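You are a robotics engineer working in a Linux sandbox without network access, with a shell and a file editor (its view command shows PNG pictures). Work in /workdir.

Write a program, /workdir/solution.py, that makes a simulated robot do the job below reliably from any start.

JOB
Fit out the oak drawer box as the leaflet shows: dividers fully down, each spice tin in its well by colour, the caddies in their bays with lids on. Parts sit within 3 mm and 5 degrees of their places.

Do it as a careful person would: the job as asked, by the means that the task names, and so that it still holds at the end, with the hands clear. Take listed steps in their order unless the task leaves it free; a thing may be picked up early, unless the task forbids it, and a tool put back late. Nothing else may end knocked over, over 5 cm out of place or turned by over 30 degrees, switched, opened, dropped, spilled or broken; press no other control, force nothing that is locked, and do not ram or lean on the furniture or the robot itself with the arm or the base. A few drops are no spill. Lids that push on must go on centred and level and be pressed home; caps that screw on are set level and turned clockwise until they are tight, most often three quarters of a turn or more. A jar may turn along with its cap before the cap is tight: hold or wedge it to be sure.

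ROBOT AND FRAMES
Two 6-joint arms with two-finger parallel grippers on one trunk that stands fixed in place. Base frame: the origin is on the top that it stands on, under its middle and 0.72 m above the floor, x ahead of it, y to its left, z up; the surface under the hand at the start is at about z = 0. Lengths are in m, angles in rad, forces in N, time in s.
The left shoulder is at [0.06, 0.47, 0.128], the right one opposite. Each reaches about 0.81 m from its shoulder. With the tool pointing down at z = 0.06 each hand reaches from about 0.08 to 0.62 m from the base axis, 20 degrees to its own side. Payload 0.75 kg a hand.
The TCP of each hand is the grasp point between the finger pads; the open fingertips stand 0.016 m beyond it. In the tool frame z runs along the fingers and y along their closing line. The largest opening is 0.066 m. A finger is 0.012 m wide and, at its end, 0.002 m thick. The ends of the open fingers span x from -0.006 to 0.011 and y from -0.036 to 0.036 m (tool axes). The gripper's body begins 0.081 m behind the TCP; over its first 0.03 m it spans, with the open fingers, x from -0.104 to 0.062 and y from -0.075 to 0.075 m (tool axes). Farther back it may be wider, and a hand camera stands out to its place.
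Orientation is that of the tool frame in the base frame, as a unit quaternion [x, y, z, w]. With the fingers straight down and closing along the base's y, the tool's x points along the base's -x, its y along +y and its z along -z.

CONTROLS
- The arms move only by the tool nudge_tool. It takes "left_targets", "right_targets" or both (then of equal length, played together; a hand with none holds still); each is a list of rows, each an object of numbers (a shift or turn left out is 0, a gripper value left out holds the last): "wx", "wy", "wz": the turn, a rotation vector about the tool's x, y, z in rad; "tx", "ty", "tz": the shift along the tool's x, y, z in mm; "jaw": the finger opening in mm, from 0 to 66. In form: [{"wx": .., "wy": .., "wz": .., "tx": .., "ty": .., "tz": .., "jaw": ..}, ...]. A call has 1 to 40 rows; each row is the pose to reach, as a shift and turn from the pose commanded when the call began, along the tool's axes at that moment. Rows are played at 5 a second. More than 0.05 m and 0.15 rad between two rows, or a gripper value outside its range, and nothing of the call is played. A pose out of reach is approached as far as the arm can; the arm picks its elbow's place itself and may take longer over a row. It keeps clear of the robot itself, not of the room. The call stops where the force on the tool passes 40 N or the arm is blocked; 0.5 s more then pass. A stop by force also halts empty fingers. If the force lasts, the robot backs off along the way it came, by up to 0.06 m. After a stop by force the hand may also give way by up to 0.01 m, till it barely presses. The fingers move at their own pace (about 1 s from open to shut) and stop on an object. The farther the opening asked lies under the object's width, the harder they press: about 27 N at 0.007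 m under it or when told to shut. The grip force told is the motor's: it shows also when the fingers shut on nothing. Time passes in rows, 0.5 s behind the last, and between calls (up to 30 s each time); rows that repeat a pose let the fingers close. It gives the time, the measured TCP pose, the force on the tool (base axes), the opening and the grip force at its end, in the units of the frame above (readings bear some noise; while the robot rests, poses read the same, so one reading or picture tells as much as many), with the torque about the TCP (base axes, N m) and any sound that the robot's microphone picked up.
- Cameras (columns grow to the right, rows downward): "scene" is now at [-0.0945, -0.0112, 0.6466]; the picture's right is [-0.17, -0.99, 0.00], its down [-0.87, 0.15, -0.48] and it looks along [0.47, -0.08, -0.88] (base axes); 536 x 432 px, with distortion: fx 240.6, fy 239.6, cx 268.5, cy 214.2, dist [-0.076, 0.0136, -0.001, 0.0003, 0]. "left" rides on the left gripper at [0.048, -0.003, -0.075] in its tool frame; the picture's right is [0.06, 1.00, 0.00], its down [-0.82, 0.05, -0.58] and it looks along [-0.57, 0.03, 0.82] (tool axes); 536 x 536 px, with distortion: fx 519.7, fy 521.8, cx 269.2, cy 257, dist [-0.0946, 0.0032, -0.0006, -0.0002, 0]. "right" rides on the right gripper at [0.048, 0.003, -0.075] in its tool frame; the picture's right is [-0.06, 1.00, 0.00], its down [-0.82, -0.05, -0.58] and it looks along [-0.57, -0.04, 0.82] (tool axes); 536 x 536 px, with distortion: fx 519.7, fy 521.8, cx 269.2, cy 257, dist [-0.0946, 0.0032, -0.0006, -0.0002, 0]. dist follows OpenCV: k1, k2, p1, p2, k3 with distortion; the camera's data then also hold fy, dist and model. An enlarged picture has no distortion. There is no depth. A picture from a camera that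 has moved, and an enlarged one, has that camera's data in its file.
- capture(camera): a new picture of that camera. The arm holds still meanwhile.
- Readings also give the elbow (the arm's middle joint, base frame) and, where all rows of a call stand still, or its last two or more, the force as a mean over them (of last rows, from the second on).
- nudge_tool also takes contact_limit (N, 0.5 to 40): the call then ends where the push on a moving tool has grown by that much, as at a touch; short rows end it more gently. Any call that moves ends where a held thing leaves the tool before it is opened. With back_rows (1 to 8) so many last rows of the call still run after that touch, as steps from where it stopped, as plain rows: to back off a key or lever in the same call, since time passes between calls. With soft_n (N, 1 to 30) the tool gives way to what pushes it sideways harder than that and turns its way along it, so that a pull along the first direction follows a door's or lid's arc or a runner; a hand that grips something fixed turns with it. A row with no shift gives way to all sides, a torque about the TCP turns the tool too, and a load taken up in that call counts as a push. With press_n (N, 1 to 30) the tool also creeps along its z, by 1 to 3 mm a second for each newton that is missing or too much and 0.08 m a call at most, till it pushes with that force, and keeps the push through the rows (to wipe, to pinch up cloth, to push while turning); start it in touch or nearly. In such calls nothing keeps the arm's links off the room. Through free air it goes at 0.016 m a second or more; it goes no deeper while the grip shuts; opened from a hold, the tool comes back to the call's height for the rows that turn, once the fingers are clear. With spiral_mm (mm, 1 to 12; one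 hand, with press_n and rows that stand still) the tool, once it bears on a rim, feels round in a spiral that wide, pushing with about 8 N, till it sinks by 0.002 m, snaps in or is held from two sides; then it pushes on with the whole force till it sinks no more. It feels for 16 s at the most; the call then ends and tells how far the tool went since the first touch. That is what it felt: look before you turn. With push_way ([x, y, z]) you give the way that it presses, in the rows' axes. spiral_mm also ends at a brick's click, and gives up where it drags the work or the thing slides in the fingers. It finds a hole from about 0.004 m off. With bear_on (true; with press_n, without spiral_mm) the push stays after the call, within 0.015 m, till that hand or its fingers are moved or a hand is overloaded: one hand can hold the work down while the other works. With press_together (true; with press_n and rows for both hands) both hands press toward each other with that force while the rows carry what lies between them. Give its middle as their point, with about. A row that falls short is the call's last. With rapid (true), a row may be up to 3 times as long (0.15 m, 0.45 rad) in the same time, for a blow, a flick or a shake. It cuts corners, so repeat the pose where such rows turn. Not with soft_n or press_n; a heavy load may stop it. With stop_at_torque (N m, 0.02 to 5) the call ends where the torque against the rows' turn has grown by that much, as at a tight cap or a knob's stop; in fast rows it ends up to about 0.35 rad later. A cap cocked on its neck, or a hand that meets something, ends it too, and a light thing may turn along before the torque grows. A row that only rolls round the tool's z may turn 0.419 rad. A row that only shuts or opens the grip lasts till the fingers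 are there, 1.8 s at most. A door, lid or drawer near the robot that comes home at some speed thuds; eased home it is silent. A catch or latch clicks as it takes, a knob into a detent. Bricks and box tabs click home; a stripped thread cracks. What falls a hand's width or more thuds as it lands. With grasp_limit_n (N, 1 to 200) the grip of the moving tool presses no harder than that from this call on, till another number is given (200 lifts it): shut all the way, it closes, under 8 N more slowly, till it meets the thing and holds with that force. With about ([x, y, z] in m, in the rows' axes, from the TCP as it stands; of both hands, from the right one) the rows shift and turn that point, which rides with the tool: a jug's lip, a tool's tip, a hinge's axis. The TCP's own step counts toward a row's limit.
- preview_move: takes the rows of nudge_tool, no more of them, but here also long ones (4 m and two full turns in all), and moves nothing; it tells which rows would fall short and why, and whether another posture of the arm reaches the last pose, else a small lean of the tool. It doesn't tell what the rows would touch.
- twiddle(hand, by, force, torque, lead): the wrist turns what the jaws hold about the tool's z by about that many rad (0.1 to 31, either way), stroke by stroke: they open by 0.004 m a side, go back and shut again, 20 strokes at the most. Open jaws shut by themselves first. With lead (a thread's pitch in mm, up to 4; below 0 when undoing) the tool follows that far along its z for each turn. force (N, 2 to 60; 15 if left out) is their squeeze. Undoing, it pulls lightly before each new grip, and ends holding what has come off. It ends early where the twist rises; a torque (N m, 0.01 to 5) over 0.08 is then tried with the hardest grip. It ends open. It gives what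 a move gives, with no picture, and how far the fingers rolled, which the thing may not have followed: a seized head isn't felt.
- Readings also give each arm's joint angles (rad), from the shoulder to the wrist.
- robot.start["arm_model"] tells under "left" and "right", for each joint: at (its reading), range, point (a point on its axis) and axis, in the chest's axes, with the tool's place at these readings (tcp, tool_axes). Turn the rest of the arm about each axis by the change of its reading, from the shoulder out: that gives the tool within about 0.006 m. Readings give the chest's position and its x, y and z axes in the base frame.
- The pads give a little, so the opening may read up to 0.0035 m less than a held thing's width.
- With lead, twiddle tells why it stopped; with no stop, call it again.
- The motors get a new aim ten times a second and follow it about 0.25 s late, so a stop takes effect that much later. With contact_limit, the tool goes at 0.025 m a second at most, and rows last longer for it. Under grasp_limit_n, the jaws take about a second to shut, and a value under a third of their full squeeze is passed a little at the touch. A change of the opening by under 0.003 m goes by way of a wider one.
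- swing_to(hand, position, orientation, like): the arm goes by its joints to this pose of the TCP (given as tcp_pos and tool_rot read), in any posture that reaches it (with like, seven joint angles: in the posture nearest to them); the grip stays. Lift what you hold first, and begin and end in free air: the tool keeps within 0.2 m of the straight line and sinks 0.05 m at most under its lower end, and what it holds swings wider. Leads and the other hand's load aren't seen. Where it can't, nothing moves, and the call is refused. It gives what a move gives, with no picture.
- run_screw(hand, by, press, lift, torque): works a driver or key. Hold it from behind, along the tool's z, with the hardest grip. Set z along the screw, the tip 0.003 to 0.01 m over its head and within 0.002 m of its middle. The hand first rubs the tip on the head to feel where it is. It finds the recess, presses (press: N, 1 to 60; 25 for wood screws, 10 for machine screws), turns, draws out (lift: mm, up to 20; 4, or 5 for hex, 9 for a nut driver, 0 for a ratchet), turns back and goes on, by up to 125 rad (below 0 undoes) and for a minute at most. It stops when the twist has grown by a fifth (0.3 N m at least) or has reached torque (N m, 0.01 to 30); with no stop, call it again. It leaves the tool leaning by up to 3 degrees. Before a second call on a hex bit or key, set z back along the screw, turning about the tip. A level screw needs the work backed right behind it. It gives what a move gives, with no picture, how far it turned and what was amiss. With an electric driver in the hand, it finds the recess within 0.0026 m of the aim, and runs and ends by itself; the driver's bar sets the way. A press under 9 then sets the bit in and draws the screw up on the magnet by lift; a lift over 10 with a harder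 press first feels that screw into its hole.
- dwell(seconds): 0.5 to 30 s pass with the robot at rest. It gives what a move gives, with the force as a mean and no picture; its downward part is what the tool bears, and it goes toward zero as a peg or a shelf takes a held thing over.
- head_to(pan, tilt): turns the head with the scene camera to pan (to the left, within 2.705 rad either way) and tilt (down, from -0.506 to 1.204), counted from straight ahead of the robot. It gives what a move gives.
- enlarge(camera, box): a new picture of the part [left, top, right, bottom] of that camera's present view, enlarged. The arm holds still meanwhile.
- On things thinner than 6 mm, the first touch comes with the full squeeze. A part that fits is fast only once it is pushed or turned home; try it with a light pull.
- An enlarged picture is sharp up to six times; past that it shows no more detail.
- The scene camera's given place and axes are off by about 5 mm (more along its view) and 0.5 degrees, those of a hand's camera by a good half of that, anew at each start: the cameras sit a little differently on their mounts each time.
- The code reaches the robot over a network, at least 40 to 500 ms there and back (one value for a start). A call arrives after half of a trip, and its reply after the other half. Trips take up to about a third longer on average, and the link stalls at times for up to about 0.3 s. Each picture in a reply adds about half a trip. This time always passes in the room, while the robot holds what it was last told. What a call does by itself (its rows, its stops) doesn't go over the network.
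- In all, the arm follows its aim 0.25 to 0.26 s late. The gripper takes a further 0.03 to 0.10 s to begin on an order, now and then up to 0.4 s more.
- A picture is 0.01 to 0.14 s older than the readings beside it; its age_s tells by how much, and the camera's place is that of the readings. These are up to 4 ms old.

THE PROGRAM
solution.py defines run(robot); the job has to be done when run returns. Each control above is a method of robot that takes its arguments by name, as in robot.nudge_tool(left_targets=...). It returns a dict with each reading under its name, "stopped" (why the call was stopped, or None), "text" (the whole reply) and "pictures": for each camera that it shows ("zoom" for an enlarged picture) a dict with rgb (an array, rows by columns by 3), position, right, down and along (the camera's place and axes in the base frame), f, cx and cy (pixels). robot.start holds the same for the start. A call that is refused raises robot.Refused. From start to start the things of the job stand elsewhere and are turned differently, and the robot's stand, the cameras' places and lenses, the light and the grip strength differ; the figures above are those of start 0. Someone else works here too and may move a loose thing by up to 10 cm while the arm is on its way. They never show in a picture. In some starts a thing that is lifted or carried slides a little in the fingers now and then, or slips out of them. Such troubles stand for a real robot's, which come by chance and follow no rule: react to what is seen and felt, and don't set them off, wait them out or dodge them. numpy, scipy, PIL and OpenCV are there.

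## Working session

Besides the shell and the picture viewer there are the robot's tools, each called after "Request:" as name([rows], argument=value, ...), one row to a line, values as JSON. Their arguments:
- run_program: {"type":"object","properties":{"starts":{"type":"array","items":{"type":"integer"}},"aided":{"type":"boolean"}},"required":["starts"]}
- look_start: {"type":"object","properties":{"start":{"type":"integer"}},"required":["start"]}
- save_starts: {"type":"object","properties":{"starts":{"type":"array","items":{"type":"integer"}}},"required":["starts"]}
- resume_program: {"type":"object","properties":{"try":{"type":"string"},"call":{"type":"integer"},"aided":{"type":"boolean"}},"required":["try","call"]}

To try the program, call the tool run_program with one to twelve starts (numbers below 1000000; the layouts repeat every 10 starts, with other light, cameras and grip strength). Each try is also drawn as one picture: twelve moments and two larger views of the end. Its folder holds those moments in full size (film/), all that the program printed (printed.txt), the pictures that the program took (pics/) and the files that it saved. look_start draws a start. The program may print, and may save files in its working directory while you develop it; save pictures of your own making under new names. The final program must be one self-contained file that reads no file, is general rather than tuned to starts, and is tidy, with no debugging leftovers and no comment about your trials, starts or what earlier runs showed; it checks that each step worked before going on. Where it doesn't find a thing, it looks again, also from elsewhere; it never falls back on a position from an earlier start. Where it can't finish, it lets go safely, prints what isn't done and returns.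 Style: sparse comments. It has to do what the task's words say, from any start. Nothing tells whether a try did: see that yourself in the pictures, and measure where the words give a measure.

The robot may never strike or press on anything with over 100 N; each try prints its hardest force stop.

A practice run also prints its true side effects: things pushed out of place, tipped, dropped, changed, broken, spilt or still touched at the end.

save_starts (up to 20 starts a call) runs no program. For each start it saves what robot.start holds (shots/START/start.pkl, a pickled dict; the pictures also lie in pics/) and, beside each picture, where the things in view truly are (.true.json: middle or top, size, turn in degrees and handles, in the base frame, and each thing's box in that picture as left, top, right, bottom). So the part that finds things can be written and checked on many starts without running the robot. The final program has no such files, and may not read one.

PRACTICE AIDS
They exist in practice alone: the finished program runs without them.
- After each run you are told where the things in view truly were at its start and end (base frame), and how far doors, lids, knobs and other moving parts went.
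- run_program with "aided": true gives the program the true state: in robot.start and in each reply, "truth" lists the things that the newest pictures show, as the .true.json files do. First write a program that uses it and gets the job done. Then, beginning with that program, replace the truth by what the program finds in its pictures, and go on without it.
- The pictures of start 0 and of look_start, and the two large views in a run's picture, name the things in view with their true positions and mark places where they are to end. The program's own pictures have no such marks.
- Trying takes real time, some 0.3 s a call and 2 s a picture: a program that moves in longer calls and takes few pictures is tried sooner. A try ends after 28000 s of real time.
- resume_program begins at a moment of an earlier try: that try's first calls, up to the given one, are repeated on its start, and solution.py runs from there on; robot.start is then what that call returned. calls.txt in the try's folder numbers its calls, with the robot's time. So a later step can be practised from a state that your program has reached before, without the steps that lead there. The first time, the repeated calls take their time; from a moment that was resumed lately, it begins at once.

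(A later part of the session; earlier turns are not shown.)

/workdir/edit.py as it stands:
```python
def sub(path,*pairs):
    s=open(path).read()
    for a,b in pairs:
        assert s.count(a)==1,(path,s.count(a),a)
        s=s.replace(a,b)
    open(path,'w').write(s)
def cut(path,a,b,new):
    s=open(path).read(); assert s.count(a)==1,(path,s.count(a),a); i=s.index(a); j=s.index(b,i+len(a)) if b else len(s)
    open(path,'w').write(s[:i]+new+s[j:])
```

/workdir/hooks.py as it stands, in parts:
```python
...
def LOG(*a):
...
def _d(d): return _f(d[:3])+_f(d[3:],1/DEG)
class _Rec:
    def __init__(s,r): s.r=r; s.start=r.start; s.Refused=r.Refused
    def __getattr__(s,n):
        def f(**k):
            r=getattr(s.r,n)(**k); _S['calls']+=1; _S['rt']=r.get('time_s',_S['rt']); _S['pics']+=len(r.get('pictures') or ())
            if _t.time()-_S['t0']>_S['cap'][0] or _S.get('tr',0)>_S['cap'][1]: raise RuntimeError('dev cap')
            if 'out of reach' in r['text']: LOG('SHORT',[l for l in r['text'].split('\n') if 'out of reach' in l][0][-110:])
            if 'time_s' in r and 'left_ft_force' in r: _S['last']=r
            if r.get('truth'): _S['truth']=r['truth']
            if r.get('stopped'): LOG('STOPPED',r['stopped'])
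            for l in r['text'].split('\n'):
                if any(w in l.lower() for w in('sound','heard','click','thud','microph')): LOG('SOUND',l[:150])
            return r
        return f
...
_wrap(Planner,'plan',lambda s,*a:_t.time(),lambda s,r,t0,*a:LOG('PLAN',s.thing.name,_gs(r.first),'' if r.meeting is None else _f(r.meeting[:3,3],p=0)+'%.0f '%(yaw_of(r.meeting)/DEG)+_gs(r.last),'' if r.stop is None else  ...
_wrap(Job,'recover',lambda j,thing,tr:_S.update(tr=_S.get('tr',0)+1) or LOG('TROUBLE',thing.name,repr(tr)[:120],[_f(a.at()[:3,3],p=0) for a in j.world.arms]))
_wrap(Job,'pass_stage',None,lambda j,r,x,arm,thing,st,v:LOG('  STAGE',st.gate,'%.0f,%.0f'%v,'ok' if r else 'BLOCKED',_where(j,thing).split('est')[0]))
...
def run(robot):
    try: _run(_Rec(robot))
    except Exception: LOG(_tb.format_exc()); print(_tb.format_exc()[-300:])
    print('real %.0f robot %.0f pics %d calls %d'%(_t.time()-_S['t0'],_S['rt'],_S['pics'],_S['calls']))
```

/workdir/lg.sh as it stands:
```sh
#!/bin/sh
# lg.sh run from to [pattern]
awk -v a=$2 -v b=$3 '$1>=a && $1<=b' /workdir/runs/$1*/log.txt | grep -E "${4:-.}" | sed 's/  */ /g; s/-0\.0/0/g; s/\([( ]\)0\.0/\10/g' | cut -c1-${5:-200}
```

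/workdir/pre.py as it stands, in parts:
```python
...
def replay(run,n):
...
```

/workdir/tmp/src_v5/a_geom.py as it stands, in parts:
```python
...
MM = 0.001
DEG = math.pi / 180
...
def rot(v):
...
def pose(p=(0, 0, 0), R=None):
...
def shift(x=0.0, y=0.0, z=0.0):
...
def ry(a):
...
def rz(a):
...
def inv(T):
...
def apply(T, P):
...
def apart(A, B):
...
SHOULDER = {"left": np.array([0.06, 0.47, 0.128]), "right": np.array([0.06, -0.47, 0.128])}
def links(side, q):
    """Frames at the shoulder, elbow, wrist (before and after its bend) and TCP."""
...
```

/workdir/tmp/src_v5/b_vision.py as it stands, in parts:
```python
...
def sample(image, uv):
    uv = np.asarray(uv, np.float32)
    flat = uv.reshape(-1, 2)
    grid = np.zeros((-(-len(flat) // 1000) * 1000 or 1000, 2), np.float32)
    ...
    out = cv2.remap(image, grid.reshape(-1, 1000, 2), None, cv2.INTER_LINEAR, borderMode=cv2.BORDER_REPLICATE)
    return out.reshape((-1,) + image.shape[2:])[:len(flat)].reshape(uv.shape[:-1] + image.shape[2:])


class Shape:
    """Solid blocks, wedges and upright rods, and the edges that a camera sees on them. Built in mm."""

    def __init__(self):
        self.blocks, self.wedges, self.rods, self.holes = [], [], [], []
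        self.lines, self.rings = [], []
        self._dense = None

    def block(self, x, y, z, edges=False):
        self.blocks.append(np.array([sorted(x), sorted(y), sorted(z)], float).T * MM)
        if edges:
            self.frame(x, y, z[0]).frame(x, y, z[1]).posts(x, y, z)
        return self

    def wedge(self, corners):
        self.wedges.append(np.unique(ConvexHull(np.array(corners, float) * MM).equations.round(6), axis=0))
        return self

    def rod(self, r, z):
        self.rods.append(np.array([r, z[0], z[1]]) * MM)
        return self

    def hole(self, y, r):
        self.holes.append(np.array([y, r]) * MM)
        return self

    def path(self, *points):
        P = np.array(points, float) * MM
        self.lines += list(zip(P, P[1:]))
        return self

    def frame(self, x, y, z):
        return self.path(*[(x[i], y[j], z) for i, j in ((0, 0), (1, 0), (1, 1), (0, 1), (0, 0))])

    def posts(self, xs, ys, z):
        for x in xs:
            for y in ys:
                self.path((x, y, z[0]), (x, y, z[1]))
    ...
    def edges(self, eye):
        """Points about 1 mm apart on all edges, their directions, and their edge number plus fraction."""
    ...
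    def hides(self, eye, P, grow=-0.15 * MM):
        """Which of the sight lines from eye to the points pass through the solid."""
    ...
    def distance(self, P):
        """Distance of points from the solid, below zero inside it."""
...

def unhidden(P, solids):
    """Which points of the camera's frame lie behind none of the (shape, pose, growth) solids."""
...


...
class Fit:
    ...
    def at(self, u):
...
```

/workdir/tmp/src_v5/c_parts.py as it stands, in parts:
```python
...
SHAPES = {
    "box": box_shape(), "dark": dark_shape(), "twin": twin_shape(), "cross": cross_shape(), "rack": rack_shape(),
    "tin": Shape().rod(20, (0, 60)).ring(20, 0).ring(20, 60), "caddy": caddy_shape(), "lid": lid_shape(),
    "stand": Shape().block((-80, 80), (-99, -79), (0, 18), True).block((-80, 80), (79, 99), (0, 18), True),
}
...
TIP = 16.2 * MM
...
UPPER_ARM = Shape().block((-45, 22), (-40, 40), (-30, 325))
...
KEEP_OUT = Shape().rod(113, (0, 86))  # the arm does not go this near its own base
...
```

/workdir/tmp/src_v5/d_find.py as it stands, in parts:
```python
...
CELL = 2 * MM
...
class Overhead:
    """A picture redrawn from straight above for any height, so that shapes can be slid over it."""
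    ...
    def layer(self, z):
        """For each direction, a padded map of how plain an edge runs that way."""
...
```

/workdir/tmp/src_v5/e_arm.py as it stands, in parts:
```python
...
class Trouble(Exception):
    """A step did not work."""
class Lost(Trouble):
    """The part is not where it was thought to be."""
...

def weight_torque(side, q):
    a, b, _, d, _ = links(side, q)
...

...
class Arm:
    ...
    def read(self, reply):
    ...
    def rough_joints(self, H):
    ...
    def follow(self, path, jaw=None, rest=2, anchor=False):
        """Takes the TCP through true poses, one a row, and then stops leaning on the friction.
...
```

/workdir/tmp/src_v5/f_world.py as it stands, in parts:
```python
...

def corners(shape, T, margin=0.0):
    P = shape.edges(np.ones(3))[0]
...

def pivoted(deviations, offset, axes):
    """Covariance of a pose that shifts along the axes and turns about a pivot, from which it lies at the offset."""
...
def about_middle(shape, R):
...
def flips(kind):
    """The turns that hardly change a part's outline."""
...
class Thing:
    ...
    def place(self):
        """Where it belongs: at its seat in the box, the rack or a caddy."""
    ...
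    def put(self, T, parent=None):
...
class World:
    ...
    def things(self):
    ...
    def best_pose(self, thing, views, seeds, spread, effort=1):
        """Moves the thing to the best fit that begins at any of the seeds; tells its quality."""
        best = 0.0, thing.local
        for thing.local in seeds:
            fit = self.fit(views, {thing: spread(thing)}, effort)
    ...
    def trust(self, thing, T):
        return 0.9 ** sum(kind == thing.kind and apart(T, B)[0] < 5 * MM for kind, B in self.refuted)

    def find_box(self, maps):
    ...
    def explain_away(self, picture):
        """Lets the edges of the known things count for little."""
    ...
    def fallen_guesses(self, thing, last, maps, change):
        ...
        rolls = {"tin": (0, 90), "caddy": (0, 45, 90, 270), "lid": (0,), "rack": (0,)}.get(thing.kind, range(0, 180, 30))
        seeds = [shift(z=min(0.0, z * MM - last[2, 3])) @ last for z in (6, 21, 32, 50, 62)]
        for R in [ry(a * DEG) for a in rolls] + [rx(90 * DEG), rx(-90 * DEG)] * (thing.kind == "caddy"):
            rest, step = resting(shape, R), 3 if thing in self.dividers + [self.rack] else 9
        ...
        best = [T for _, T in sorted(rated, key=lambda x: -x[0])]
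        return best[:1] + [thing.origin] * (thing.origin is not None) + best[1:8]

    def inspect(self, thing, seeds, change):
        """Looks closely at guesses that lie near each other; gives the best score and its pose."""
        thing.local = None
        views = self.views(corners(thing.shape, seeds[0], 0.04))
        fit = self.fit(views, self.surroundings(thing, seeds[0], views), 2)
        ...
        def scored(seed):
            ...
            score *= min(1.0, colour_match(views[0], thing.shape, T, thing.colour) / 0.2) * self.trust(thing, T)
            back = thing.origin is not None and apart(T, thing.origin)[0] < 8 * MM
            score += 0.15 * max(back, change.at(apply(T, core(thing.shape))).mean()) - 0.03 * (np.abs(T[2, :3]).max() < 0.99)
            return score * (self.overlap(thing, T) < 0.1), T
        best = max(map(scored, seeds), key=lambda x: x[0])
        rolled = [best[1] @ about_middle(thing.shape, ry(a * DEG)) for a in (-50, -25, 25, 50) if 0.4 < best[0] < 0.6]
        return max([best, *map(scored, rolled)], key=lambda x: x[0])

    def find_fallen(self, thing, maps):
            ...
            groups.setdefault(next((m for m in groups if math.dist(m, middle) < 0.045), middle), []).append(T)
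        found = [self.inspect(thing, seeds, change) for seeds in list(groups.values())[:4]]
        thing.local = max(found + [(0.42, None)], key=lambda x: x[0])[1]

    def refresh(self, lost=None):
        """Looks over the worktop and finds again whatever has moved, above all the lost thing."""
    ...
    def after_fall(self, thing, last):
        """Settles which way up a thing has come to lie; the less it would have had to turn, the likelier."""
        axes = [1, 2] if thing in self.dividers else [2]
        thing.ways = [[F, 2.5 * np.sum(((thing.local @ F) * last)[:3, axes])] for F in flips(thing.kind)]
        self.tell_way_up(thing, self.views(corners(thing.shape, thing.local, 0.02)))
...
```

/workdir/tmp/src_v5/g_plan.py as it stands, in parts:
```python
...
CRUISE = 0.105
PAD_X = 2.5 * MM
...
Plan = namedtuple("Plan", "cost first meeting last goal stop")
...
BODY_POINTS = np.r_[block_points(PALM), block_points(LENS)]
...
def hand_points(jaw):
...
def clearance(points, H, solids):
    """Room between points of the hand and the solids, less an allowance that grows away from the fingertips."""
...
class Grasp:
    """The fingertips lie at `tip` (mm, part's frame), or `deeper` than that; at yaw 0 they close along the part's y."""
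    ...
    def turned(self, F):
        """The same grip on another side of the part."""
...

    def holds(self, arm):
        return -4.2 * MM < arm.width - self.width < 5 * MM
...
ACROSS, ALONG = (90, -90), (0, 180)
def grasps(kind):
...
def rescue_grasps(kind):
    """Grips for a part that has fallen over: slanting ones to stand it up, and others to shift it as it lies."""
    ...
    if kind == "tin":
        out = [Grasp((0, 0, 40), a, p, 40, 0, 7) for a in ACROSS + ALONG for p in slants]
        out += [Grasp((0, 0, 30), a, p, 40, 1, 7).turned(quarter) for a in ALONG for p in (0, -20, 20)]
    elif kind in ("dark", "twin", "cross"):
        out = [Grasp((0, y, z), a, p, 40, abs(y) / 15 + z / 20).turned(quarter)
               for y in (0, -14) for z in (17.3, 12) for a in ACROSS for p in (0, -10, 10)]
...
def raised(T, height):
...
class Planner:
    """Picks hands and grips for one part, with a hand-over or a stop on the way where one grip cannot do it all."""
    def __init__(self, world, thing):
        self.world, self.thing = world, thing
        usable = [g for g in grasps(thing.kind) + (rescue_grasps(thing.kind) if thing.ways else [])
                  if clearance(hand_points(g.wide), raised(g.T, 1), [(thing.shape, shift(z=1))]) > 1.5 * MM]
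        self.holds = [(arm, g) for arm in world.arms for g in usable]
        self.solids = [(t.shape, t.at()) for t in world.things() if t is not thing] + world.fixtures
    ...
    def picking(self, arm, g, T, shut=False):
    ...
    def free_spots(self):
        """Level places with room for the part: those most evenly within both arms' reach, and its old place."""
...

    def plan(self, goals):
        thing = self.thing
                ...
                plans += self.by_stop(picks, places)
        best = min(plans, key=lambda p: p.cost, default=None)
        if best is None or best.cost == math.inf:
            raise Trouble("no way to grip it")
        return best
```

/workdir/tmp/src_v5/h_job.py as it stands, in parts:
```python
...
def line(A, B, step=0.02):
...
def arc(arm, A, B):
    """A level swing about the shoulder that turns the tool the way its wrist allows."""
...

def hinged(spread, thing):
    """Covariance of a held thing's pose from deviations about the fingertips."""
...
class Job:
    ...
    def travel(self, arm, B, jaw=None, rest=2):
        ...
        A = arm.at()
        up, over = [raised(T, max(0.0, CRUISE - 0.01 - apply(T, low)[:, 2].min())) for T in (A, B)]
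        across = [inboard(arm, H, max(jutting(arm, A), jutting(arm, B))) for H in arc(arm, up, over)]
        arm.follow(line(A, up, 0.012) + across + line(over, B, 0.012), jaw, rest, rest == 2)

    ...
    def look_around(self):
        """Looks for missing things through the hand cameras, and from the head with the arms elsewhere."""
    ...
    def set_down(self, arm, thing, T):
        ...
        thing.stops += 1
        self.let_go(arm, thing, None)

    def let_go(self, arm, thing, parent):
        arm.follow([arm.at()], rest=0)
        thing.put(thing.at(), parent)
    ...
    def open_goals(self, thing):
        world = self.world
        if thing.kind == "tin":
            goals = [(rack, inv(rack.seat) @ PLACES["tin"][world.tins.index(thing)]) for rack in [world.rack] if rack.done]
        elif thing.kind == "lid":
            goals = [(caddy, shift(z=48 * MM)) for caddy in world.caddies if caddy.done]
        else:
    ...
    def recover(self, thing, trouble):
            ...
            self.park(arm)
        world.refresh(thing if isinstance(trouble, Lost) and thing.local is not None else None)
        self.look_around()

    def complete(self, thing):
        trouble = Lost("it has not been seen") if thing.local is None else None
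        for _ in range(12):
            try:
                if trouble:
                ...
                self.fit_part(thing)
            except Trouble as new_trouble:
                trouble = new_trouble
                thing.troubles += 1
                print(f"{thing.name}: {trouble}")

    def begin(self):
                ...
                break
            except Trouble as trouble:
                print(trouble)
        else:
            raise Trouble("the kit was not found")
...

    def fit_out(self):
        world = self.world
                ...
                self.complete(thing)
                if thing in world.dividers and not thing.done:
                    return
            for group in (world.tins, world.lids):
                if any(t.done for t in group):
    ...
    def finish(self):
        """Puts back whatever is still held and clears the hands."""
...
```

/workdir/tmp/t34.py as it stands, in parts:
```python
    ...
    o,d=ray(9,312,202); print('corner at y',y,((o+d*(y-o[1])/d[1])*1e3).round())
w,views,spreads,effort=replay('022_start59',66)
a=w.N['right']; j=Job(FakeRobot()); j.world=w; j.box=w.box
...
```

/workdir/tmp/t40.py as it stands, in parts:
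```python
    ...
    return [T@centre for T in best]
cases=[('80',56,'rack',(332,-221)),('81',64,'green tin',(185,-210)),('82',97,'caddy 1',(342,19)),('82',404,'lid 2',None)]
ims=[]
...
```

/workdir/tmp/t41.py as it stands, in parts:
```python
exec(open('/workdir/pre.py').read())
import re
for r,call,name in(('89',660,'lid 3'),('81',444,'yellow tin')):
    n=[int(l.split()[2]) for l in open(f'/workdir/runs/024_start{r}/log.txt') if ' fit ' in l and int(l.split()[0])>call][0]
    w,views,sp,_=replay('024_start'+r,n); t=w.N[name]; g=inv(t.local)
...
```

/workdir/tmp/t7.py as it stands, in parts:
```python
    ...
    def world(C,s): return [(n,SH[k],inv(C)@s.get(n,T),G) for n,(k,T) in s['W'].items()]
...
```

View /workdir/tmp/a.png

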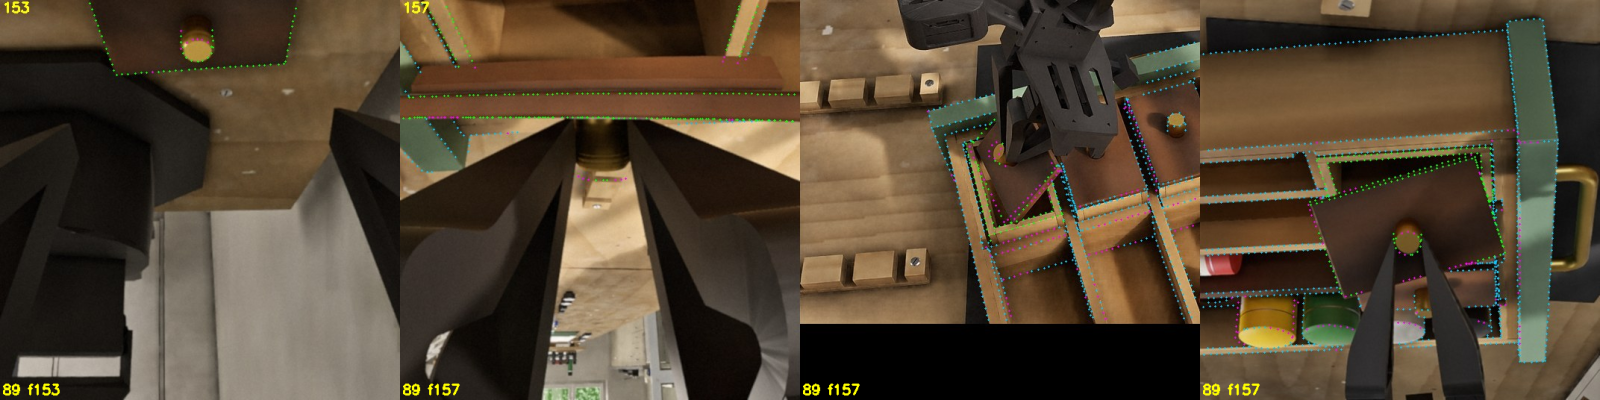

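```bash
cd /workdir && cat > tmp/t42.py <<'EOF'
exec(open('/workdir/pre.py').read())
for r,call,name in(('024_start89',660,'lid 3'),('020_start52',459,'lid 1'),('022_start59',525,'lid 2')):
    L=[(int(l.split()[0]),int(l.split()[2])) for l in open(f'/workdir/runs/{r}/log.txt') if ' fit ' in l]
    n0=[n for c,n in L if c<call][-1]; n1=[n for c,n in L if c==call][0]
    w0,*_=replay(r,n0); w,*_=replay(r,n1); t=w.N[name]; arm=t.parent; T0=w0.N[name].at()
    A=T0@inv(t.local); B=arm.at()
    low=np.r_[corners(t.shape,t.local),BODY_POINTS]
    up,over=[raised(T,max(0,CRUISE-.01-apply(T,low)[:,2].min())) for T in(A,B)]
    P=t.shape.edges(np.ones(3))[0][::5]
    print(r,arm.name,T0[:3,3]*1e3, w0.N[name].parent)
    out=[]
    for H in line(A,up,.012)+arc(arm,up,over):
        Q=apply(H@t.local,P)
        S=[(x.name,x.shape,x.at()) for x in w.things() if x is not t]+[('fix',s,T) for s,T in w.fixtures]+[('upper',UPPER_ARM,links(arm.name,arm.rough_joints(H))[0])]
        d,nm=min((s.distance(apply(inv(T),Q)).min(),nm) for nm,s,T in S); out.append('%s%.0f'%(nm[:2],d*1e3))
    print(' '.join(out))
EOF
python tmp/t42.py; ./lg.sh 020_start52 445 459 'move|MOVE|grip|PLAN' 120;  ./lg.sh 022_start59 510 525 'move|MOVE|grip|PLAN|STOP' 120
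```

```text
024_start89 right [ 188.   -557.41    0.19] None
fi2 fi13 fi27 fi34 fi34 fi34 fi35 fi38 fi41 fi46 fi51 fi56 fi63 fi70 fi78 fi87 fi97 fi107 fi118 fi130 fi141 fi151 fi162 fi173 fi183 fi193 fi204 fi215 fi226 fi238 fi251 fi263 fi276 bo286 bo266 bo246 bo225 bo204 bo182 bo161 bo140 bo119 bo99 bo80 bo63 bo50 bo43 bo38 bo33 bo28 bo25 bo25 bo25 bo25 bo25 bo25 bo25 li19 li18 li18 li19 li22 bo25 bo26 bo29
020_start52 right [ 207.64 -499.63   -0.3 ] None
fi1 fi13 fi26 fi27 fi27 fi27 fi28 fi32 fi37 fi43 fi51 fi59 fi69 fi79 fi90 li99 li95 li92 li90 li88 li86 li86 li91 li101 li112 bo105 bo86 bo67 bo46 bo30 bo26 bo26 bo26 bo26 bo26 bo26 bo26 bo27 bo29
022_start59 right [ 181.98 -563.63   -0.03] None
fi2 fi13 fi26 fi32 fi32 fi32 fi33 fi36 fi40 fi45 fi52 fi59 fi67 fi77 fi87 li91 li88 li84 li81 li80 li81 li86 li92 li98 li107 li120 li135 bo152 bo132 bo108 bo85 bo63 bo42 bo27 bo25 bo25 bo25 bo25 bo25 li20 li18 li24 li20 li18 li19 bo27 bo29
 447 PLAN lid 1 R(0,-1,14|10) cost 0.8 0.8s real 724 robot 818
 449 r MOVE 25 err (0.4 -0.4 1.3)(-0.3 0.3 0.2) q (6 4 -7 -5 7 4) F (0 0 1) w66.0
 451 r move 4 err (1.8 -0.1 0.6)(0 0.2 0) q (3 8 -8 -1 3 3) F (1 -0 0) w36.0
 452 r move 4 err (1.0 -0.4 0.7)(-0.2 0 -0.2) q (2 1 -4 -3 3 8) F (1 0 1) w36.0
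 453 r grip 2.0 -> 13.3 34N
 456 r MOVE 41 err (-0.1 0.7 5.7)(0.6 -0.4 0.1) q (1 -11 -0 0 -1 -2) F (-2 -3 -1) w13.3
 512 PLAN lid 2 R(1,-0,14|10) cost 0.9 0.6s real 1054 robot 928
 515 r MOVE 23 err (0.3 -0.2 -0.2)(0.1 0.1 0.1) q (0 3 -1 -0 -0 -1) F (1 -0 -1) w65.8
 517 r move 4 err (-0.3 0 0.1)(0.2 0.1 0) q (-2 2 -2 2 3 -3) F (1 -0 0) w35.7
 518 r move 4 err (0.5 -0.1 0.5)(0.1 0.1 0.1) q (1 2 -4 0 5 -2) F (2 -0 0) w35.7
 519 r grip 2.0 -> 13.6 20N
 522 r MOVE 49 err (-0.7 0.8 -0.1)(0.2 0.1 0.1) q (1 0 0 3 -2 -1) F (0 0 -2) w13.6
```

```bash
cd /workdir && cat > tmp/t43.py <<'EOF'
exec(open('/workdir/pre.py').read())
for d in sorted(glob.glob('/workdir/runs/01[6-9]*')+glob.glob('/workdir/runs/02[024]*')):
    r=d.split('/')[-1]
    if not glob.glob(d+'/log.txt'): continue
    name=None; n0=None; state=0
    for l in open(d+'/log.txt'):
        a=l.split()
        if len(a)<3: continue
        if a[1]=='PLAN': name=' '.join(a[2:4]) if a[2]!='rack' else 'rack'; state=1 if 'divider' not in l else 0; g=a[4]
        elif a[1]=='fit' and a[3]!='NONE':
            if state==1: n0=int(a[2])
            n1=int(a[2])
        elif a[2]=='grip' and state==1: state=2
        elif a[1]=='TROUBLE': state=0
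        elif a[1]=='MEAS' and state==2:
            state=0
            try:
                s0=pickle.load(open(f'{d}/f{n0:03d}.pkl','rb'))[0]; s1=pickle.load(open(f'{d}/f{n0+1:03d}.pkl','rb'))[0]
            except Exception as e: continue
            T=s0['things'][name][1]; sh=SHAPES['tin' if 'tin' in name else name.split()[0]]
            P=apply(T,sh.edges(np.ones(3))[0]); 
            rr,side,k=min((np.hypot(*(P-SHOULDER[s])[:,:2].T).min(),s,np.hypot(*(P-SHOULDER[s])[:,:2].T).argmin()) for s in SHOULDER)
            if rr<.135 and s0['things'][name][0] is None: print(r,name,g,side,'r%.0f'%(rr*1e3),np.rint((P[k]-SHOULDER[side])[:2]*1e3),l[l.index('off'):].split(')')[1])
EOF
python tmp/t43.py
```

```text
016_start30 lid 1 R(0,0,13|-0) right r132 [127. -35.] (-0.4 -0.1 -0.3
019_start44 yellow tin R(0,0,46|20) right r110 [53. 96.] (-0.1 -1.6 -0.2
020_start50 black tin R(0,0,46|10) right r124 [91. 84.] (-0.1 -0.0 -0.2
020_start50 lid 2 R(-1,-1,14|10) right r123 [117. -37.] (-0.0 0.3 0.3
020_start52 yellow tin R(0,0,38|10) right r131 [118.  57.] (0.3 -0.0 0.0
020_start52 lid 1 R(0,-1,14|10) right r99 [ 96. -26.] (23.9 7.5 -0.6
020_start56 rack cost right r124 [ 10. 123.] (2.3 0.2 -0.1
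020_start56 yellow tin R(0,0,38|10) right r126 [120. -38.] (0.5 -0.0 0.1
022_start55 black tin R(0,0,38|20) right r112 [ 36. 106.] (1.4 0.5 0.3
022_start59 lid 2 R(1,-0,14|10) right r104 [ 89. -53.] (-10.0 -29.9 -0.6
022_start74 black tin R(0,0,38|-20) right r133 [107.  79.] (0.5 0.2 0.2
022_start74 yellow tin R(0,0,46|20) right r105 [45. 95.] (-1.0 -1.3 0.2
022_start78 yellow tin R(0,0,38|20) right r127 [85. 95.] (-0.6 1.2 -0.1
024_start80 lid 3 R(-2,-1,15|20) right r125 [119. -35.] (0.1 0.5 0.0
024_start82 yellow tin R(0,0,46|20) right r134 [120.  60.] (0.5 -0.5 -0.1
024_start85 black tin R(0,0,42|20) right r106 [ 36. 100.] (1.2 0.6 0.1
024_start86 rack cost right r126 [ 11. 126.] (2.2 0.1 -0.4
024_start88 yellow tin R(0,0,38|10) right r134 [93. 96.] (-0.2 -0.3 -0.0
024_start89 lid 3 R(3,-0,16|-30) right r106 [ 95. -47.] (-7.0 -35.0 10.5
```

```bash
cd /workdir && cat > tmp/e60.py <<'EOF'
import sys; sys.path.insert(0,'/workdir')
from edit import *
D='/workdir/src/d_find.py'; W='/workdir/src/f_world.py'; G='/workdir/src/g_plan.py'; J='/workdir/src/h_job.py'; A='/workdir/src/e_arm.py'
sub(D,('''        return out


class Change:''','''        return out

    def cells(self, P, z):
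        """Where the sight lines to points cross the padded map of height z."""
        sight = P - self.eye
        return (P[..., :2] + sight[..., :2] * (z - P[..., 2:]) / sight[..., 2:] - self.low) / CELL + self.PAD

    def agreement(self, shape, T, shifts, blur, z=0.05):
        """How well the edges bear out a shape at any pose T, for each of the shifts."""
        if (z, blur) not in self.layers:
            kernel = np.ones((blur, blur), np.uint8)
            self.layers[z, blur] = np.array([cv2.GaussianBlur(cv2.dilate(m, kernel), (0, 0), blur / 2.5) for m in self.layer(z)])
        edges, eye = self.layers[z, blur], apply(inv(T), self.eye)
        P, along, _ = shape.edges(eye)
        keep = np.arange(0, len(P), 1 + len(P) // 70)
        keep = keep[~shape.hides(eye, P[keep])]
        a, b = [self.cells(apply(T, P[keep] + k * along[keep]), z) for k in (0, MM)]
        ways = np.rint(np.arctan2(*(b - a).T[::-1]) / math.pi * self.WAYS) % self.WAYS
        middle, strides = apply(T, P.mean(0)), (1, edges.shape[2])
        moves, back = np.unique(np.rint(self.cells(middle + shifts, z) - self.cells(middle, z)) @ strides, return_inverse=True)
        index = (np.rint(a) @ strides + ways * edges[0].size)[:, None] + moves
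        return edges.take(index.astype(int), mode="clip").mean(0)[back]


def any_way_up(maps, shape, T):
    """The likeliest poses of a shape near T however it is tilted, from coarse to fine."""
    rng, P = np.random.default_rng(0), corners(shape, np.eye(4))
    centre = pose(P.mean(0))
    slim = np.ptp(P[:, 1]) > 0.15
    wide, narrow = np.array([(0.2, 0.7, 0.2), (0.05, 0.2, 0.05)] if slim else [2.0, 0.13])
    best = [T @ centre]
    for tries, turns, reach, step, blur, keep in ((1500, wide, 9, 5, 3, 40), (12, narrow, 2, 4, 2, 15), (14, narrow / 2, 2, 2, 1, 4)):
        shifts = (np.indices([2 * reach + 1] * 3).reshape(3, -1).T - reach) * step * MM
        rated = []
        for B in best:
            tried = []
            for i in range(tries):
                C = B @ pose(R=rot(rng.normal(size=3) * turns * (i > 0)))
                score = sum(m.agreement(shape, C @ inv(centre), shifts, blur) for m in maps)
                score[apply(C @ inv(centre), P)[:, 2].min() + shifts[:, 2] < -0.012] = 0
                tried.append((score.max(), pose(shifts[score.argmax()]) @ C))
            rated += sorted(tried, key=lambda x: -x[0])[:keep if len(best) == 1 else 1]
        best = [C for _, C in sorted(rated, key=lambda x: -x[0])[:keep]]
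    return [C @ inv(centre) for C in best]


class Change:'''))
# corners moves next to the shapes
s=open(W).read(); i=s.index('def corners('); j=s.index('def pivoted('); c=s[i:j]; open(W,'w').write(s[:i]+s[j:])
sub('/workdir/src/b_vision.py',('def unhidden(',c+'def unhidden('))
sub(W,('''        best = 0.0, thing.local
        for thing.local in seeds:''','''        best = 0.0, seeds[len(seeds) // 2]
        for thing.local in seeds:'''),
('''        return 0.9 ** sum(kind == thing.kind and apart(T, B)[0] < 5 * MM for kind, B in self.refuted)
''','''        """Less than 1 where a closer look has failed, or far from where the thing was lost."""
        far = thing.last_seen is not None and math.dist(T[:2, 3], thing.last_seen[0][:2, 3]) > 0.22 and thing.kind != "tin"
        return 0.7 ** far * 0.9 ** sum(kind == thing.kind and apart(T, B)[0] < 5 * MM for kind, B in self.refuted)
'''),
('''        seeds = [shift(z=min(0.0, z * MM - last[2, 3])) @ last for z in (6, 21, 32, 50, 62)]
''','''        seeds = [shift(z=min(0.0, z * MM - last[2, 3])) @ last for z in (21, 6, 32, 50, 62)]
'''),
('''        return best[:1] + [thing.origin] * (thing.origin is not None) + best[1:8]''','''        return best[:1] + seeds[:1] + [thing.origin] * (thing.origin is not None) + best[1:8]'''),
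('corners(thing.shape, seeds[0], 0.04))','corners(thing.shape, seeds[0], 0.05))'),
('''            back = thing.origin is not None and apart(T, thing.origin)[0] < 8 * MM
''','''            back = any(B is not None and math.dist(*[corners(thing.shape, C).mean(0) for C in (B, T)]) < near
                       for B, near in ((thing.origin, 0.008), (thing.last_seen[0], 0.02)))
'''),
('''        rolled = [best[1] @ about_middle(thing.shape, ry(a * DEG)) for a in (-50, -25, 25, 50) if 0.4 < best[0] < 0.6]
        return max([best, *map(scored, rolled)], key=lambda x: x[0])
''','''        if best[0] < 0.6:
            seeds = any_way_up([Overhead(view) for view in views], thing.shape, best[1] if best[0] > 0.35 else seeds[0])
            best = max([best, *map(scored, seeds)], key=lambda x: x[0])
        return best
'''),
('''        found = [self.inspect(thing, seeds, change) for seeds in list(groups.values())[:4]]
        thing.local = max(found + [(0.42, None)], key=lambda x: x[0])[1]
''','''        best = 0.42, None
        for seeds in list(groups.values())[:5]:
            if best[0] < 0.66:
                best = max(best, self.inspect(thing, seeds, change), key=lambda x: x[0])
        thing.local = best[1]
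'''),
('''        axes = [1, 2] if thing in self.dividers else [2]
''','''        if thing.kind == "tin":
            thing.local = thing.local @ rz(math.atan2(thing.local[2, 1], thing.local[2, 0]))
        axes = [1, 2] if thing in self.dividers else [2]
'''))
sub(A,('''def weight_torque(''','''class Stuck(Lost):
    """There is no way to grip the part as it seems to lie."""


def weight_torque('''))
sub(G,('''for a in ALONG for p in (0, -20, 20)]
''','''for a in ALONG for p in (0, -20, 20)]
        out += [Grasp((0, 0, z), a, p, 60, 3).turned(quarter) for z in (34, 41) for a in ACROSS for p in (0, -15, 15)]
'''),
('''    def plan(self, goals):''','''    def by_letting_go(self, arm, g):
        """Plans that put down a part that is held askew, as upright as the hand allows."""
        axis = np.cross(g.T[:3, 2], (0, 0, -1)) + 1e-9
        R = pose(R=rot(axis / np.linalg.norm(axis) * max(0.0, math.acos(-0.999 * g.T[2, 2]) - 0.7)))
        lowest = min(corners(self.thing.shape, R)[:, 2].min(), clearance(hand_points(g.wide), R, []) - 4 * MM)
        spots = [T @ raised(R, -lowest) for cost, T in self.free_spots() if cost == 0]
        return [Plan(self.picking(arm, g, T), (arm, g), None, (arm, g), None, T) for T in spots]

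    def plan(self, goals):'''),
('''        best = min(plans, key=lambda p: p.cost, default=None)
        if best is None or best.cost == math.inf:
            raise Trouble("no way to grip it")''','''        if thing.parent in self.world.arms and all(p.cost == math.inf for p in plans):
            plans = self.by_letting_go(thing.parent, thing.grasp)
        best = min(plans, key=lambda p: p.cost, default=None)
        if best is None or best.cost == math.inf:
            raise Stuck("no way to grip it")'''))
sub(J,('''        up, over = [raised(T, max(0.0, CRUISE - 0.01 - apply(T, low)[:, 2].min())) for T in (A, B)]
''','''        clear = off_base(held) @ A if held else A
        up, over = [raised(T, max(0.0, CRUISE - 0.01 - apply(T, low)[:, 2].min())) for T in (clear, B)]
'''),
('''        arm.follow(line(A, up, 0.012) + across + line(over, B, 0.012), jaw, rest, rest == 2)''',
'''        lift = [clear] * (apart(A, clear)[0] > MM).item() + line(clear, up, 0.012)
        arm.follow(lift + across + line(over, B, 0.012), jaw, rest, rest == 2)'''),
('''def hinged(''','''def off_base(thing):
    """The shift that frees a part which lies against an arm's base."""
    for p in SHOULDER.values():
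        T = shift(*-p[:2]) @ thing.at()
        if KEEP_OUT.distance(apply(T, thing.shape.edges(np.ones(3))[0])).min() < 0:
            return shift(*T[:2, 3] / np.linalg.norm(T[:2, 3]) * 9 * MM, 2 * MM)
    return np.eye(4)


def hinged('''),
('''        self.let_go(arm, thing, None)
''','''        self.let_go(arm, thing, None)
        if np.abs(thing.local[2, :3]).max() < 0.98:
            raise Lost("it was put down askew")
'''),
('''        world.refresh(thing if isinstance(trouble, Lost) and thing.local is not None else None)
        self.look_around()
''','''        lost = isinstance(trouble, Lost) and thing.local is not None and thing.parent not in world.arms
        world.refresh(thing if lost else None)
        if thing.local is None:
            self.look_around()
'''),
('''        for _ in range(12):
            try:''','''        stuck = 0
        for _ in range(14):
            try:'''),
('''            except Trouble as new_trouble:
                trouble = new_trouble
                thing.troubles += 1
                print(f"{thing.name}: {trouble}")
''','''            except Exception as new_trouble:
                trouble = new_trouble
                print(f"{thing.name}: {trouble}")
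                thing.troubles += 1
                stuck += isinstance(trouble, Stuck)
                if stuck == 2:
                    return
'''),
('''                if thing in world.dividers and not thing.done:
                    return
''','''                if not thing.done and self.in_the_way(thing):
                    return
'''),
('''    def fit_out(self):''','''    def in_the_way(self, thing):
        """Whether the later parts cannot go in while this one is not in its place."""
        if thing in self.world.dividers or thing.parent is not None:
            return True
        return thing.last_seen is not None and apart(thing.last_seen[0], self.box.at())[0] < 0.24

    def fit_out(self):'''),
('''    except Trouble as trouble:
        print(trouble)
    job.finish()''','''    except Exception as trouble:
        print(trouble)
    job.finish()'''))
sub('/workdir/hooks.py',("raise RuntimeError('dev cap')","raise _Cap('dev cap')"),("class _Rec:","class _Cap(BaseException): pass\nclass _Rec:"),("except Exception: LOG(_tb","except (Exception,_Cap): LOG(_tb"),
("or LOG('TROUBLE',thing.name,repr(tr)[:120],","or LOG('TROUBLE',thing.name,repr(tr)[:120] if isinstance(tr,Trouble) else 'BUG('+''.join(_tb.format_exception(tr)),"))
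EOF
python tmp/e60.py && ./build.sh hooks.py && cat tmp/t31.py && cat > tmp/t44.py <<'EOF'
exec(open('/workdir/pre.py').read())
def gs(h):
    a,g=h; return a.name[0]+str(np.rint(apply(g.T,(PAD_X,0,TIP))*1e3))+str(np.round(g.T[:3,2],1))+'w%.0f'%(g.width*1e3)
def go(w,t):
    j=Job.__new__(Job); j.world=w; j.box=w.box
    for a in w.arms: a.squeeze=27
    for step in range(4):
        try: p=Planner(w,t).plan(j.open_goals(t))
        except Trouble as e: print('   ',e); return
        print('   ',gs(p.first),'%.1f'%p.cost,'goal' if p.goal else ('stop',np.rint(p.stop[:3,3]*1e3),np.round(p.stop[2,:3],2)))
        if p.goal or np.abs(p.stop[2,:3]).max()<.98: return
        t.put(p.stop); t.stops+=1
def first(r,call): return [int(l.split()[2]) for l in open(f'/workdir/runs/024_start{r}/log.txt') if ' fit ' in l and int(l.split()[0])>call][0]
for r,call,name in(('89',398,'red tin'),('85',429,'red tin'),('89',660,'lid 3'),('81',444,'yellow tin')):
    w,views,sp,_=replay('024_start'+r,first(r,call)); t=w.N[name]; print(r,name,t.parent.name)
    if t.parent in w.arms: t.grasp=copy.copy(grasps(t.kind)[0]); t.grasp.T=inv(t.local)
    else: t.ways=[[np.eye(4),0]]; print(np.rint(corners(t.shape,t.local).mean(0)*1e3),t.local[:3,2])
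    go(w,t)
for r,n,name,c in [('80',56,'rack',(332,-221)),('81',64,'green tin',(185,-210)),('82',97,'caddy 1',(342,19))]:
    w,views,sp,_=replay('024_start'+r,n); t=w.N[name]; last=t.at(); t.local=None
    views=[w.explain_away(v) for v in views]; t0=time.time()
    seeds=any_way_up([Overhead(v) for v in views],t.shape,last)
    res=[(w.best_pose(t,views,[s@F for F in flips(t.kind)],tumbled,3),t.local) for s in seeds]
    q,t.local=max(res,key=lambda x:x[0]); w.views=lambda a:views; w.after_fall(t,np.eye(4))
    print(r,name,np.round([100*q for q,_ in res]),corners(t.shape,t.at()).mean(0)*1e3,t.at()[:3,2],'%.0fs'%(time.time()-t0)); go(w,t)
EOF
export OMP_NUM_THREADS=1; python tmp/t44.py
```

```text
2434 solution.py
exec(open('/workdir/pre.py').read())
import os
def gs(hold):
    a,g=hold; tip=apply(g.T,[PAD_X,0,TIP])*1e3; return f"{a.name[0].upper()}({tip[0]:.0f},{tip[1]:.0f},{tip[2]:.0f}|{math.degrees(math.asin(g.T[2,0])):.0f})"
def setup(s):
    L=pickle.load(open(f'runs/007_start{s}/log.pkl','rb')); j=Job(FakeRobot()); w=j.world; w.head=Picture(L['scene'])
    for t in L['truth']:
        k=kind_of(t['name']); c=[x for x in [w.box]+w.parts if x.local is None and x.kind==k and (k!='tin' or x.colour in t['name'])]
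        if c: c[0].put(tpose(t))
    for a in w.arms: a.squeeze=float(os.environ.get('SQ',30)); a.side_limit=max(.65,max(t.at()[1,3]*a.outward for t in w.things())+.08)
    w.stand.put(w.dividers[0].at()@shift(-.06,0,-.006)); return j,w
rng=np.random.default_rng(int(sys.argv[1]))
def dry(j,arm,B):
    rows=[]; arm.play=lambda P,J:rows.extend(P); arm.swing=lambda T:None
    A=arm.at(); j.travel(arm,B); arm.q=arm.joints(B); Q=np.array([inverse(arm.name,T) for T in [A]+rows])
    st=np.array([apart(a,b) for a,b in zip(rows,rows[1:])]).max(0)
    return '' if st[0]<.05 and st[1]<.15 and np.abs(np.diff(Q,axis=0)).max()<.3 else f'!{st[1]:.2f},{np.abs(np.diff(Q,axis=0)).max():.2f}'
for s in range(20+int(sys.argv[1]),30,2):
  o=[]
  for kind in os.environ.get('K','caddy caddy tin div').split():
    j,w=setup(s); t={'caddy':w.caddies[rng.integers(3)],'tin':w.tins[rng.integers(5)],'div':w.dividers[rng.integers(4)]}[kind]
    for x in w.parts[:w.parts.index(t)]:
        if x.local is not None: x.host,x.seat=j.open_goals(x)[0]; x.put(x.place(),w.box); x.done=True
    for a in w.arms: a.q=a.joints(shift(.24,SHOULDER[a.name][1],.27)@DOWN); a.command=a.at()
    t.origin=t.at(); t.ways=[[F,0] for F in flips(t.kind)]; mode=rng.choice(['side']*4+['end','down']) if kind=='caddy' else 'side'
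    while True:
        R={'side':ry(rng.choice([-1,1])*math.pi/2),'end':rx(math.pi/2),'down':ry(math.pi)}[mode]
        T=shift(*t.origin[:2,3]+rng.normal(size=2)*(.04 if kind!='div' else .12))@rz(rng.uniform(0,6.3))@resting(t.shape,R)
        if w.overlap(t,T)==0 and T[0,3]>0.03: break
    t.put(T); line_=f"{t.name[:3]}-{mode}{np.rint(T[:2,3]*100).astype(int)}:"; t0=time.time()
    for _ in range(4):
        try:
            P=Planner(w,t).plan(j.open_goals(t)); arm,g=P.first
            if t.parent is not arm:
                line_+=dry(j,arm,before_grip(t.at(),g,.075)); arm.q=arm.joints(t.at()@g.T); t.origin=t.at(); t.parent,t.local,t.grasp=arm,inv(g.T),g
            line_+=f" {arm.name[0]}{g.width*1e3:.0f}"
            if P.meeting is not None:
                line_+=dry(j,arm,P.meeting@g.T); arm,g=P.last; line_+='>'+gs(P.last)+dry(j,arm,homeward(arm,P.meeting@g.T@shift(z=-.05),.12)); arm.q=arm.joints(P.meeting@g.T); t.parent,t.local,t.grasp=arm,inv(g.T),g
            line_+=f"/{P.cost:.0f}"
            if P.stop is not None: line_+=dry(j,arm,P.stop@g.T)+('U' if upright(P.stop) else 'S'); t.put(P.stop); t.stops+=1
            if P.goal is not None: line_+=dry(j,arm,raised(P.goal[0].at()@P.goal[1]@g.T,.07))+' OK'; break
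        except Trouble as e: line_+=' FAIL '+str(e)[:12]; break
    o.append(line_+f' {time.time()-t0:.0f}s')
  print(s,' | '.join(o),flush=True)
89 red tin box
[ 29. -84.  28.] [0.02 1.   0.  ]
    no way to grip it
85 red tin box
[-40.  81.  27.] [0.12 0.99 0.02]
    no way to grip it
89 lid 3 right
    r[ 3.  0. 15.][-0.9  0.2 -0.4]w14 0.1 ('stop', array([  60., -120.,  224.]), array([ 0.42, -0.1 ,  0.9 ]))
81 yellow tin right
    r[ 7. -3.  9.][ 0.8 -0.4 -0.4]w40 0.0 ('stop', array([360.,  60., 225.]), array([-0.39,  0.19,  0.9 ]))
80 rack [55. 55. 55. 55.] [ 331.75 -222.81   61.4 ] [-0.2   0.54  0.82] 12s
    r[0. 0. 6.][ 0.  0. -1.]w52 0.7 goal
81 green tin [41. 41. 41. 41.] [ 186.28 -210.82   45.89] [-0.8   0.1   0.59] 12s
    no way to grip it
82 caddy 1 [55. 32. 55. 31.] [336.81  19.37  77.63] [-0.32 -0.61  0.73] 21s
    r[26.  0. 43.][-0.  -0.2 -1. ]w5 1.5 goal
```

```bash
cd /workdir && cat > tmp/e61.py <<'EOF'
import sys; sys.path.insert(0,'/workdir')
from edit import *
G='/workdir/src/g_plan.py'
sub(G,("clearance(hand_points(g.wide), R, [])","clearance(hand_points(g.wide), R @ g.T, [])"),
('''    def holds(self, arm):''','''    def narrowed(self):
        """The same grip with the fingers barely open, for tight places."""
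        other = copy.copy(self)
        other.wide, other.cost = self.width + 6 * MM, self.cost + 3
        return other

    def holds(self, arm):'''),
('''        out = [Grasp((0, 0, 40), a, p, 40, 0, 7) for a in ACROSS + ALONG for p in slants]
''','''        out = [Grasp((0, 0, z), a, p, 40, cost, deeper) for z, cost, deeper in ((40, 0, 7), (51, 2, 4))
               for a in ACROSS + ALONG for p in slants]
'''),
('''        usable = [g for g in grasps(thing.kind) + (rescue_grasps(thing.kind) if thing.ways else [])
                  if clearance(hand_points(g.wide), raised(g.T, 1), [(thing.shape, shift(z=1))]) > 1.5 * MM]
''','''        options = grasps(thing.kind)
        if thing.ways:
            options += rescue_grasps(thing.kind)
            options += [g.narrowed() for g in options]
        usable = [g for g in options if clearance(hand_points(g.wide), raised(g.T, 1), [(thing.shape, shift(z=1))]) > 1.5 * MM]
'''))
EOF
python tmp/e61.py; export OMP_NUM_THREADS=1; python tmp/t44.py | tail -11; grep -H -A0 "left the tool" runs/*/log.txt | grep -v STOPPED | grep -i "divider\|rack" | cut -c1-200;  grep -l "left the tool" runs/0[01]*/printed.txt | xargs grep -H "left the tool" | grep -i "divider\|rack\|dark\|twin\|cross" | cut -c1-200
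```

```text
    no way to grip it
89 lid 3 right
    r[ 3.  0. 15.][-0.9  0.2 -0.4]w14 0.0 ('stop', array([520.,  -0.,  16.]), array([ 0.42, -0.1 ,  0.9 ]))
81 yellow tin right
    r[ 7. -3.  9.][ 0.8 -0.4 -0.4]w40 0.1 ('stop', array([ 60., 120.,  12.]), array([-0.39,  0.19,  0.9 ]))
80 rack [55. 55. 55. 55.] [ 331.75 -222.81   61.4 ] [-0.2   0.54  0.82] 13s
    r[0. 0. 6.][ 0.  0. -1.]w52 0.7 goal
81 green tin [41. 41. 41. 41.] [ 186.28 -210.82   45.89] [-0.8   0.1   0.59] 10s
    r[ 0.  0. 46.][-0.3 -0.2 -0.9]w40 6.5 goal
82 caddy 1 [55. 32. 55. 31.] [336.81  19.37  77.63] [-0.32 -0.61  0.73] 18s
    r[26.  0. 43.][-0.  -0.2 -1. ]w5 1.5 goal
runs/009_start5/log.txt: 227 TROUBLE rack Dropped('stopped in row 10 (right hand): the held thing left the tool; the commanded pose is now the measured one') ['(240 472 269)', '(345 -344 115)']
runs/019_start48/log.txt: 191 TROUBLE rack Dropped('stopped in row 11 (right hand): the held thing left the tool') ['(241 471 270)', '(355 -341 115)']
runs/020_start57/log.txt: 126 TROUBLE cross divider 1 Dropped('stopped in row 10 (left hand): the held thing left the tool') ['(349 170 119)', '(239 -471 271)']
runs/020_start59/log.txt:  47 TROUBLE dark divider Dropped('stopped in row 40 (left hand): the held thing left the tool') ['(138 215 127)', '(240 -470 270)']
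runs/021_start60/log.txt:  48 DROP failed dark divider stopped in row 9 (left hand): the held thing left the tool
runs/009_start5/printed.txt:rack: stopped in row 10 (right hand): the held thing left the tool; the comm
runs/019_start48/printed.txt:rack: stopped in row 11 (right hand): the held thing left the tool
```

```bash
cd /workdir && grep -H "left the tool" runs/*/log.txt | grep -v STOPPED | sed 's/runs.//; s/.log.txt//; s/Dropped..stopped in//; s/hand): the held.*\[/ /' | cut -c1-110; for x in "020_start57 126" "020_start59 47"; do set -- $x; ./lg.sh $1 $(($2-12)) $(($2+60)) 'PLAN|REFRESH|TROUBLE|grip' 150 | head -8; done; grep -h DROP runs/021*/log.txt | grep divider | cut -c1-120
```

```text
008_start2:<run_path>.Trouble: the right arm was stopped: stopped in row 11 (right hand): the held thing left 
009_start0: 338 TROUBLE red tin  row 8 (right  '(240 472 270)', '(463 -398 145)']
009_start5: 227 TROUBLE rack  row 10 (right  '(240 472 269)', '(345 -344 115)']
019_start48: 191 TROUBLE rack  row 11 (right  '(241 471 270)', '(355 -341 115)']
019_start48: 462 TROUBLE caddy 3  row 9 (left  '(85 297 142)', '(240 -470 269)']
020_start52: 409 TROUBLE caddy 3  row 10 (left  '(401 415 149)', '(241 -469 272)']
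020_start55: 415 TROUBLE caddy 2  row 10 (left  '(503 307 153)', '(241 -471 270)']
020_start56: 317 TROUBLE yellow tin  row 9 (right  '(240 470 270)', '(204 -519 139)']
020_start57: 126 TROUBLE cross divider 1  row 10 (left  '(349 170 119)', '(239 -471 271)']
020_start59:  47 TROUBLE dark divider  row 40 (left  '(138 215 127)', '(240 -470 270)']
021_start60:  48 DROP failed dark divider stopped in row 9 (left hand): the held thing left the tool
021_start62:  98 DROP failed caddy 2 stopped in row 8 (left hand): the held thing left the tool
021_start63:  83 DROP failed caddy 1 stopped in row 13 (left hand): the held thing left the tool
022_start55: 384 TROUBLE caddy 1  row 11 (left  '(234 331 152)', '(240 -469 269)']
022_start71: 273 TROUBLE white tin  row 27 (right  '(240 472 270)', '(334 -347 147)']
022_start78: 472 TROUBLE caddy 3  row 9 (left  '(88 294 147)', '(239 -470 270)']
024_start82: 862 TROUBLE lid 2  row 25 (left  '(305 37 130)', '(240 -469 269)']
024_start85: 336 TROUBLE green tin  row 9 (right  '(244 473 272)', '(410 -394 138)']
024_start85: 477 TROUBLE caddy 1  row 9 (left  '(537 424 141)', '(242 -470 271)']
024_start85: 495 TROUBLE caddy 1  row 10 (left  '(539 429 148)', '(242 -470 271)']
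024_start88: 245 TROUBLE black tin  row 9 (right  '(239 471 269)', '(262 -480 141)']
024_start89: 497 TROUBLE caddy 2  row 9 (left  '(450 553 143)', '(239 -470 271)']
 115 l grip 66.0 -> 65.9 0N
 118 PLAN cross divider 1 L(0,-12,15|-10) cost 1.8 0.8s real 257 robot 245
 125 l grip 0 -> 7.4 24N
 126 TROUBLE cross divider 1 Dropped('stopped in row 10 (left hand): the held thing left the tool') ['(349 170 119)', '(239 -471 271)']
 128 l grip 66.0 -> 65.9 0N
 135 REFRESH (359.0 173.9 6.1)(1.1 1.0 -90.4) missing [] 
 135 PLAN cross divider 1 L(0,-12,15|-10) cost 1.7 0.8s real 279 robot 276
 141 l grip 0 -> 7.4 24N
 40 PLAN dark divider L(0,-100,15|30) (300 -50 105)180 R(0,0,15|-0) cost 4.5 2.7s real 82 robot 65
 46 l grip 0 -> 7.2 20N
 47 TROUBLE dark divider Dropped('stopped in row 40 (left hand): the held thing left the tool') ['(138 215 127)', '(240 -470 270)']
 49 l grip 66.0 -> 66.1 0N
 58 REFRESH False missing ['dark divider'] UNEXPLAINED dark grooved divider(213 335 4)(0 8)144
  48 DROP failed dark divider stopped in row 9 (left hand): the held thing left the tool
  57 DROP 1 dark divider (363 199 6) ('(356 195 26)', '(6 46)', -90.0)
  74 DROP 2 twin divider (363 239 6) ('(357 242 38)', '(18 58)', 0.0)
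  58 DROP 1 dark divider (363 187 6) ('(352 135 6)', '(2 10)', -91.0)
  75 DROP 2 twin divider (363 227 6) ('(354 223 22)', '(18 26)', -2.0)
  59 DROP 1 dark divider (359 96 6) ('(354 42 6)', '(2 10)', 94.0)
  77 DROP 2 twin divider (359 136 6) ('(354 142 38)', '(18 58)', 0.0)
  58 DROP 1 dark divider (352 90 6) ('(354 95 26)', '(6 46)', -90.0)
  74 DROP 2 twin divider (352 130 6) []
  58 DROP 1 dark divider (251 103 6) ('(258 94 26)', '(6 46)', -90.0)
  75 DROP 2 twin divider (251 143 6) ('(254 131 22)', '(18 26)', 4.0)
  58 DROP 1 dark divider (361 97 6) ('(358 103 22)', '(18 26)', -44.0)
  78 DROP 2 twin divider (361 137 6) ('(354 135 26)', '(6 46)', 0.0)
  58 DROP 1 dark divider (350 201 6) ('(358 193 33)', '(5 61)', -89.0)
  76 DROP 2 twin divider (350 242 6) ('(356 241 38)', '(18 58)', 1.0)
```

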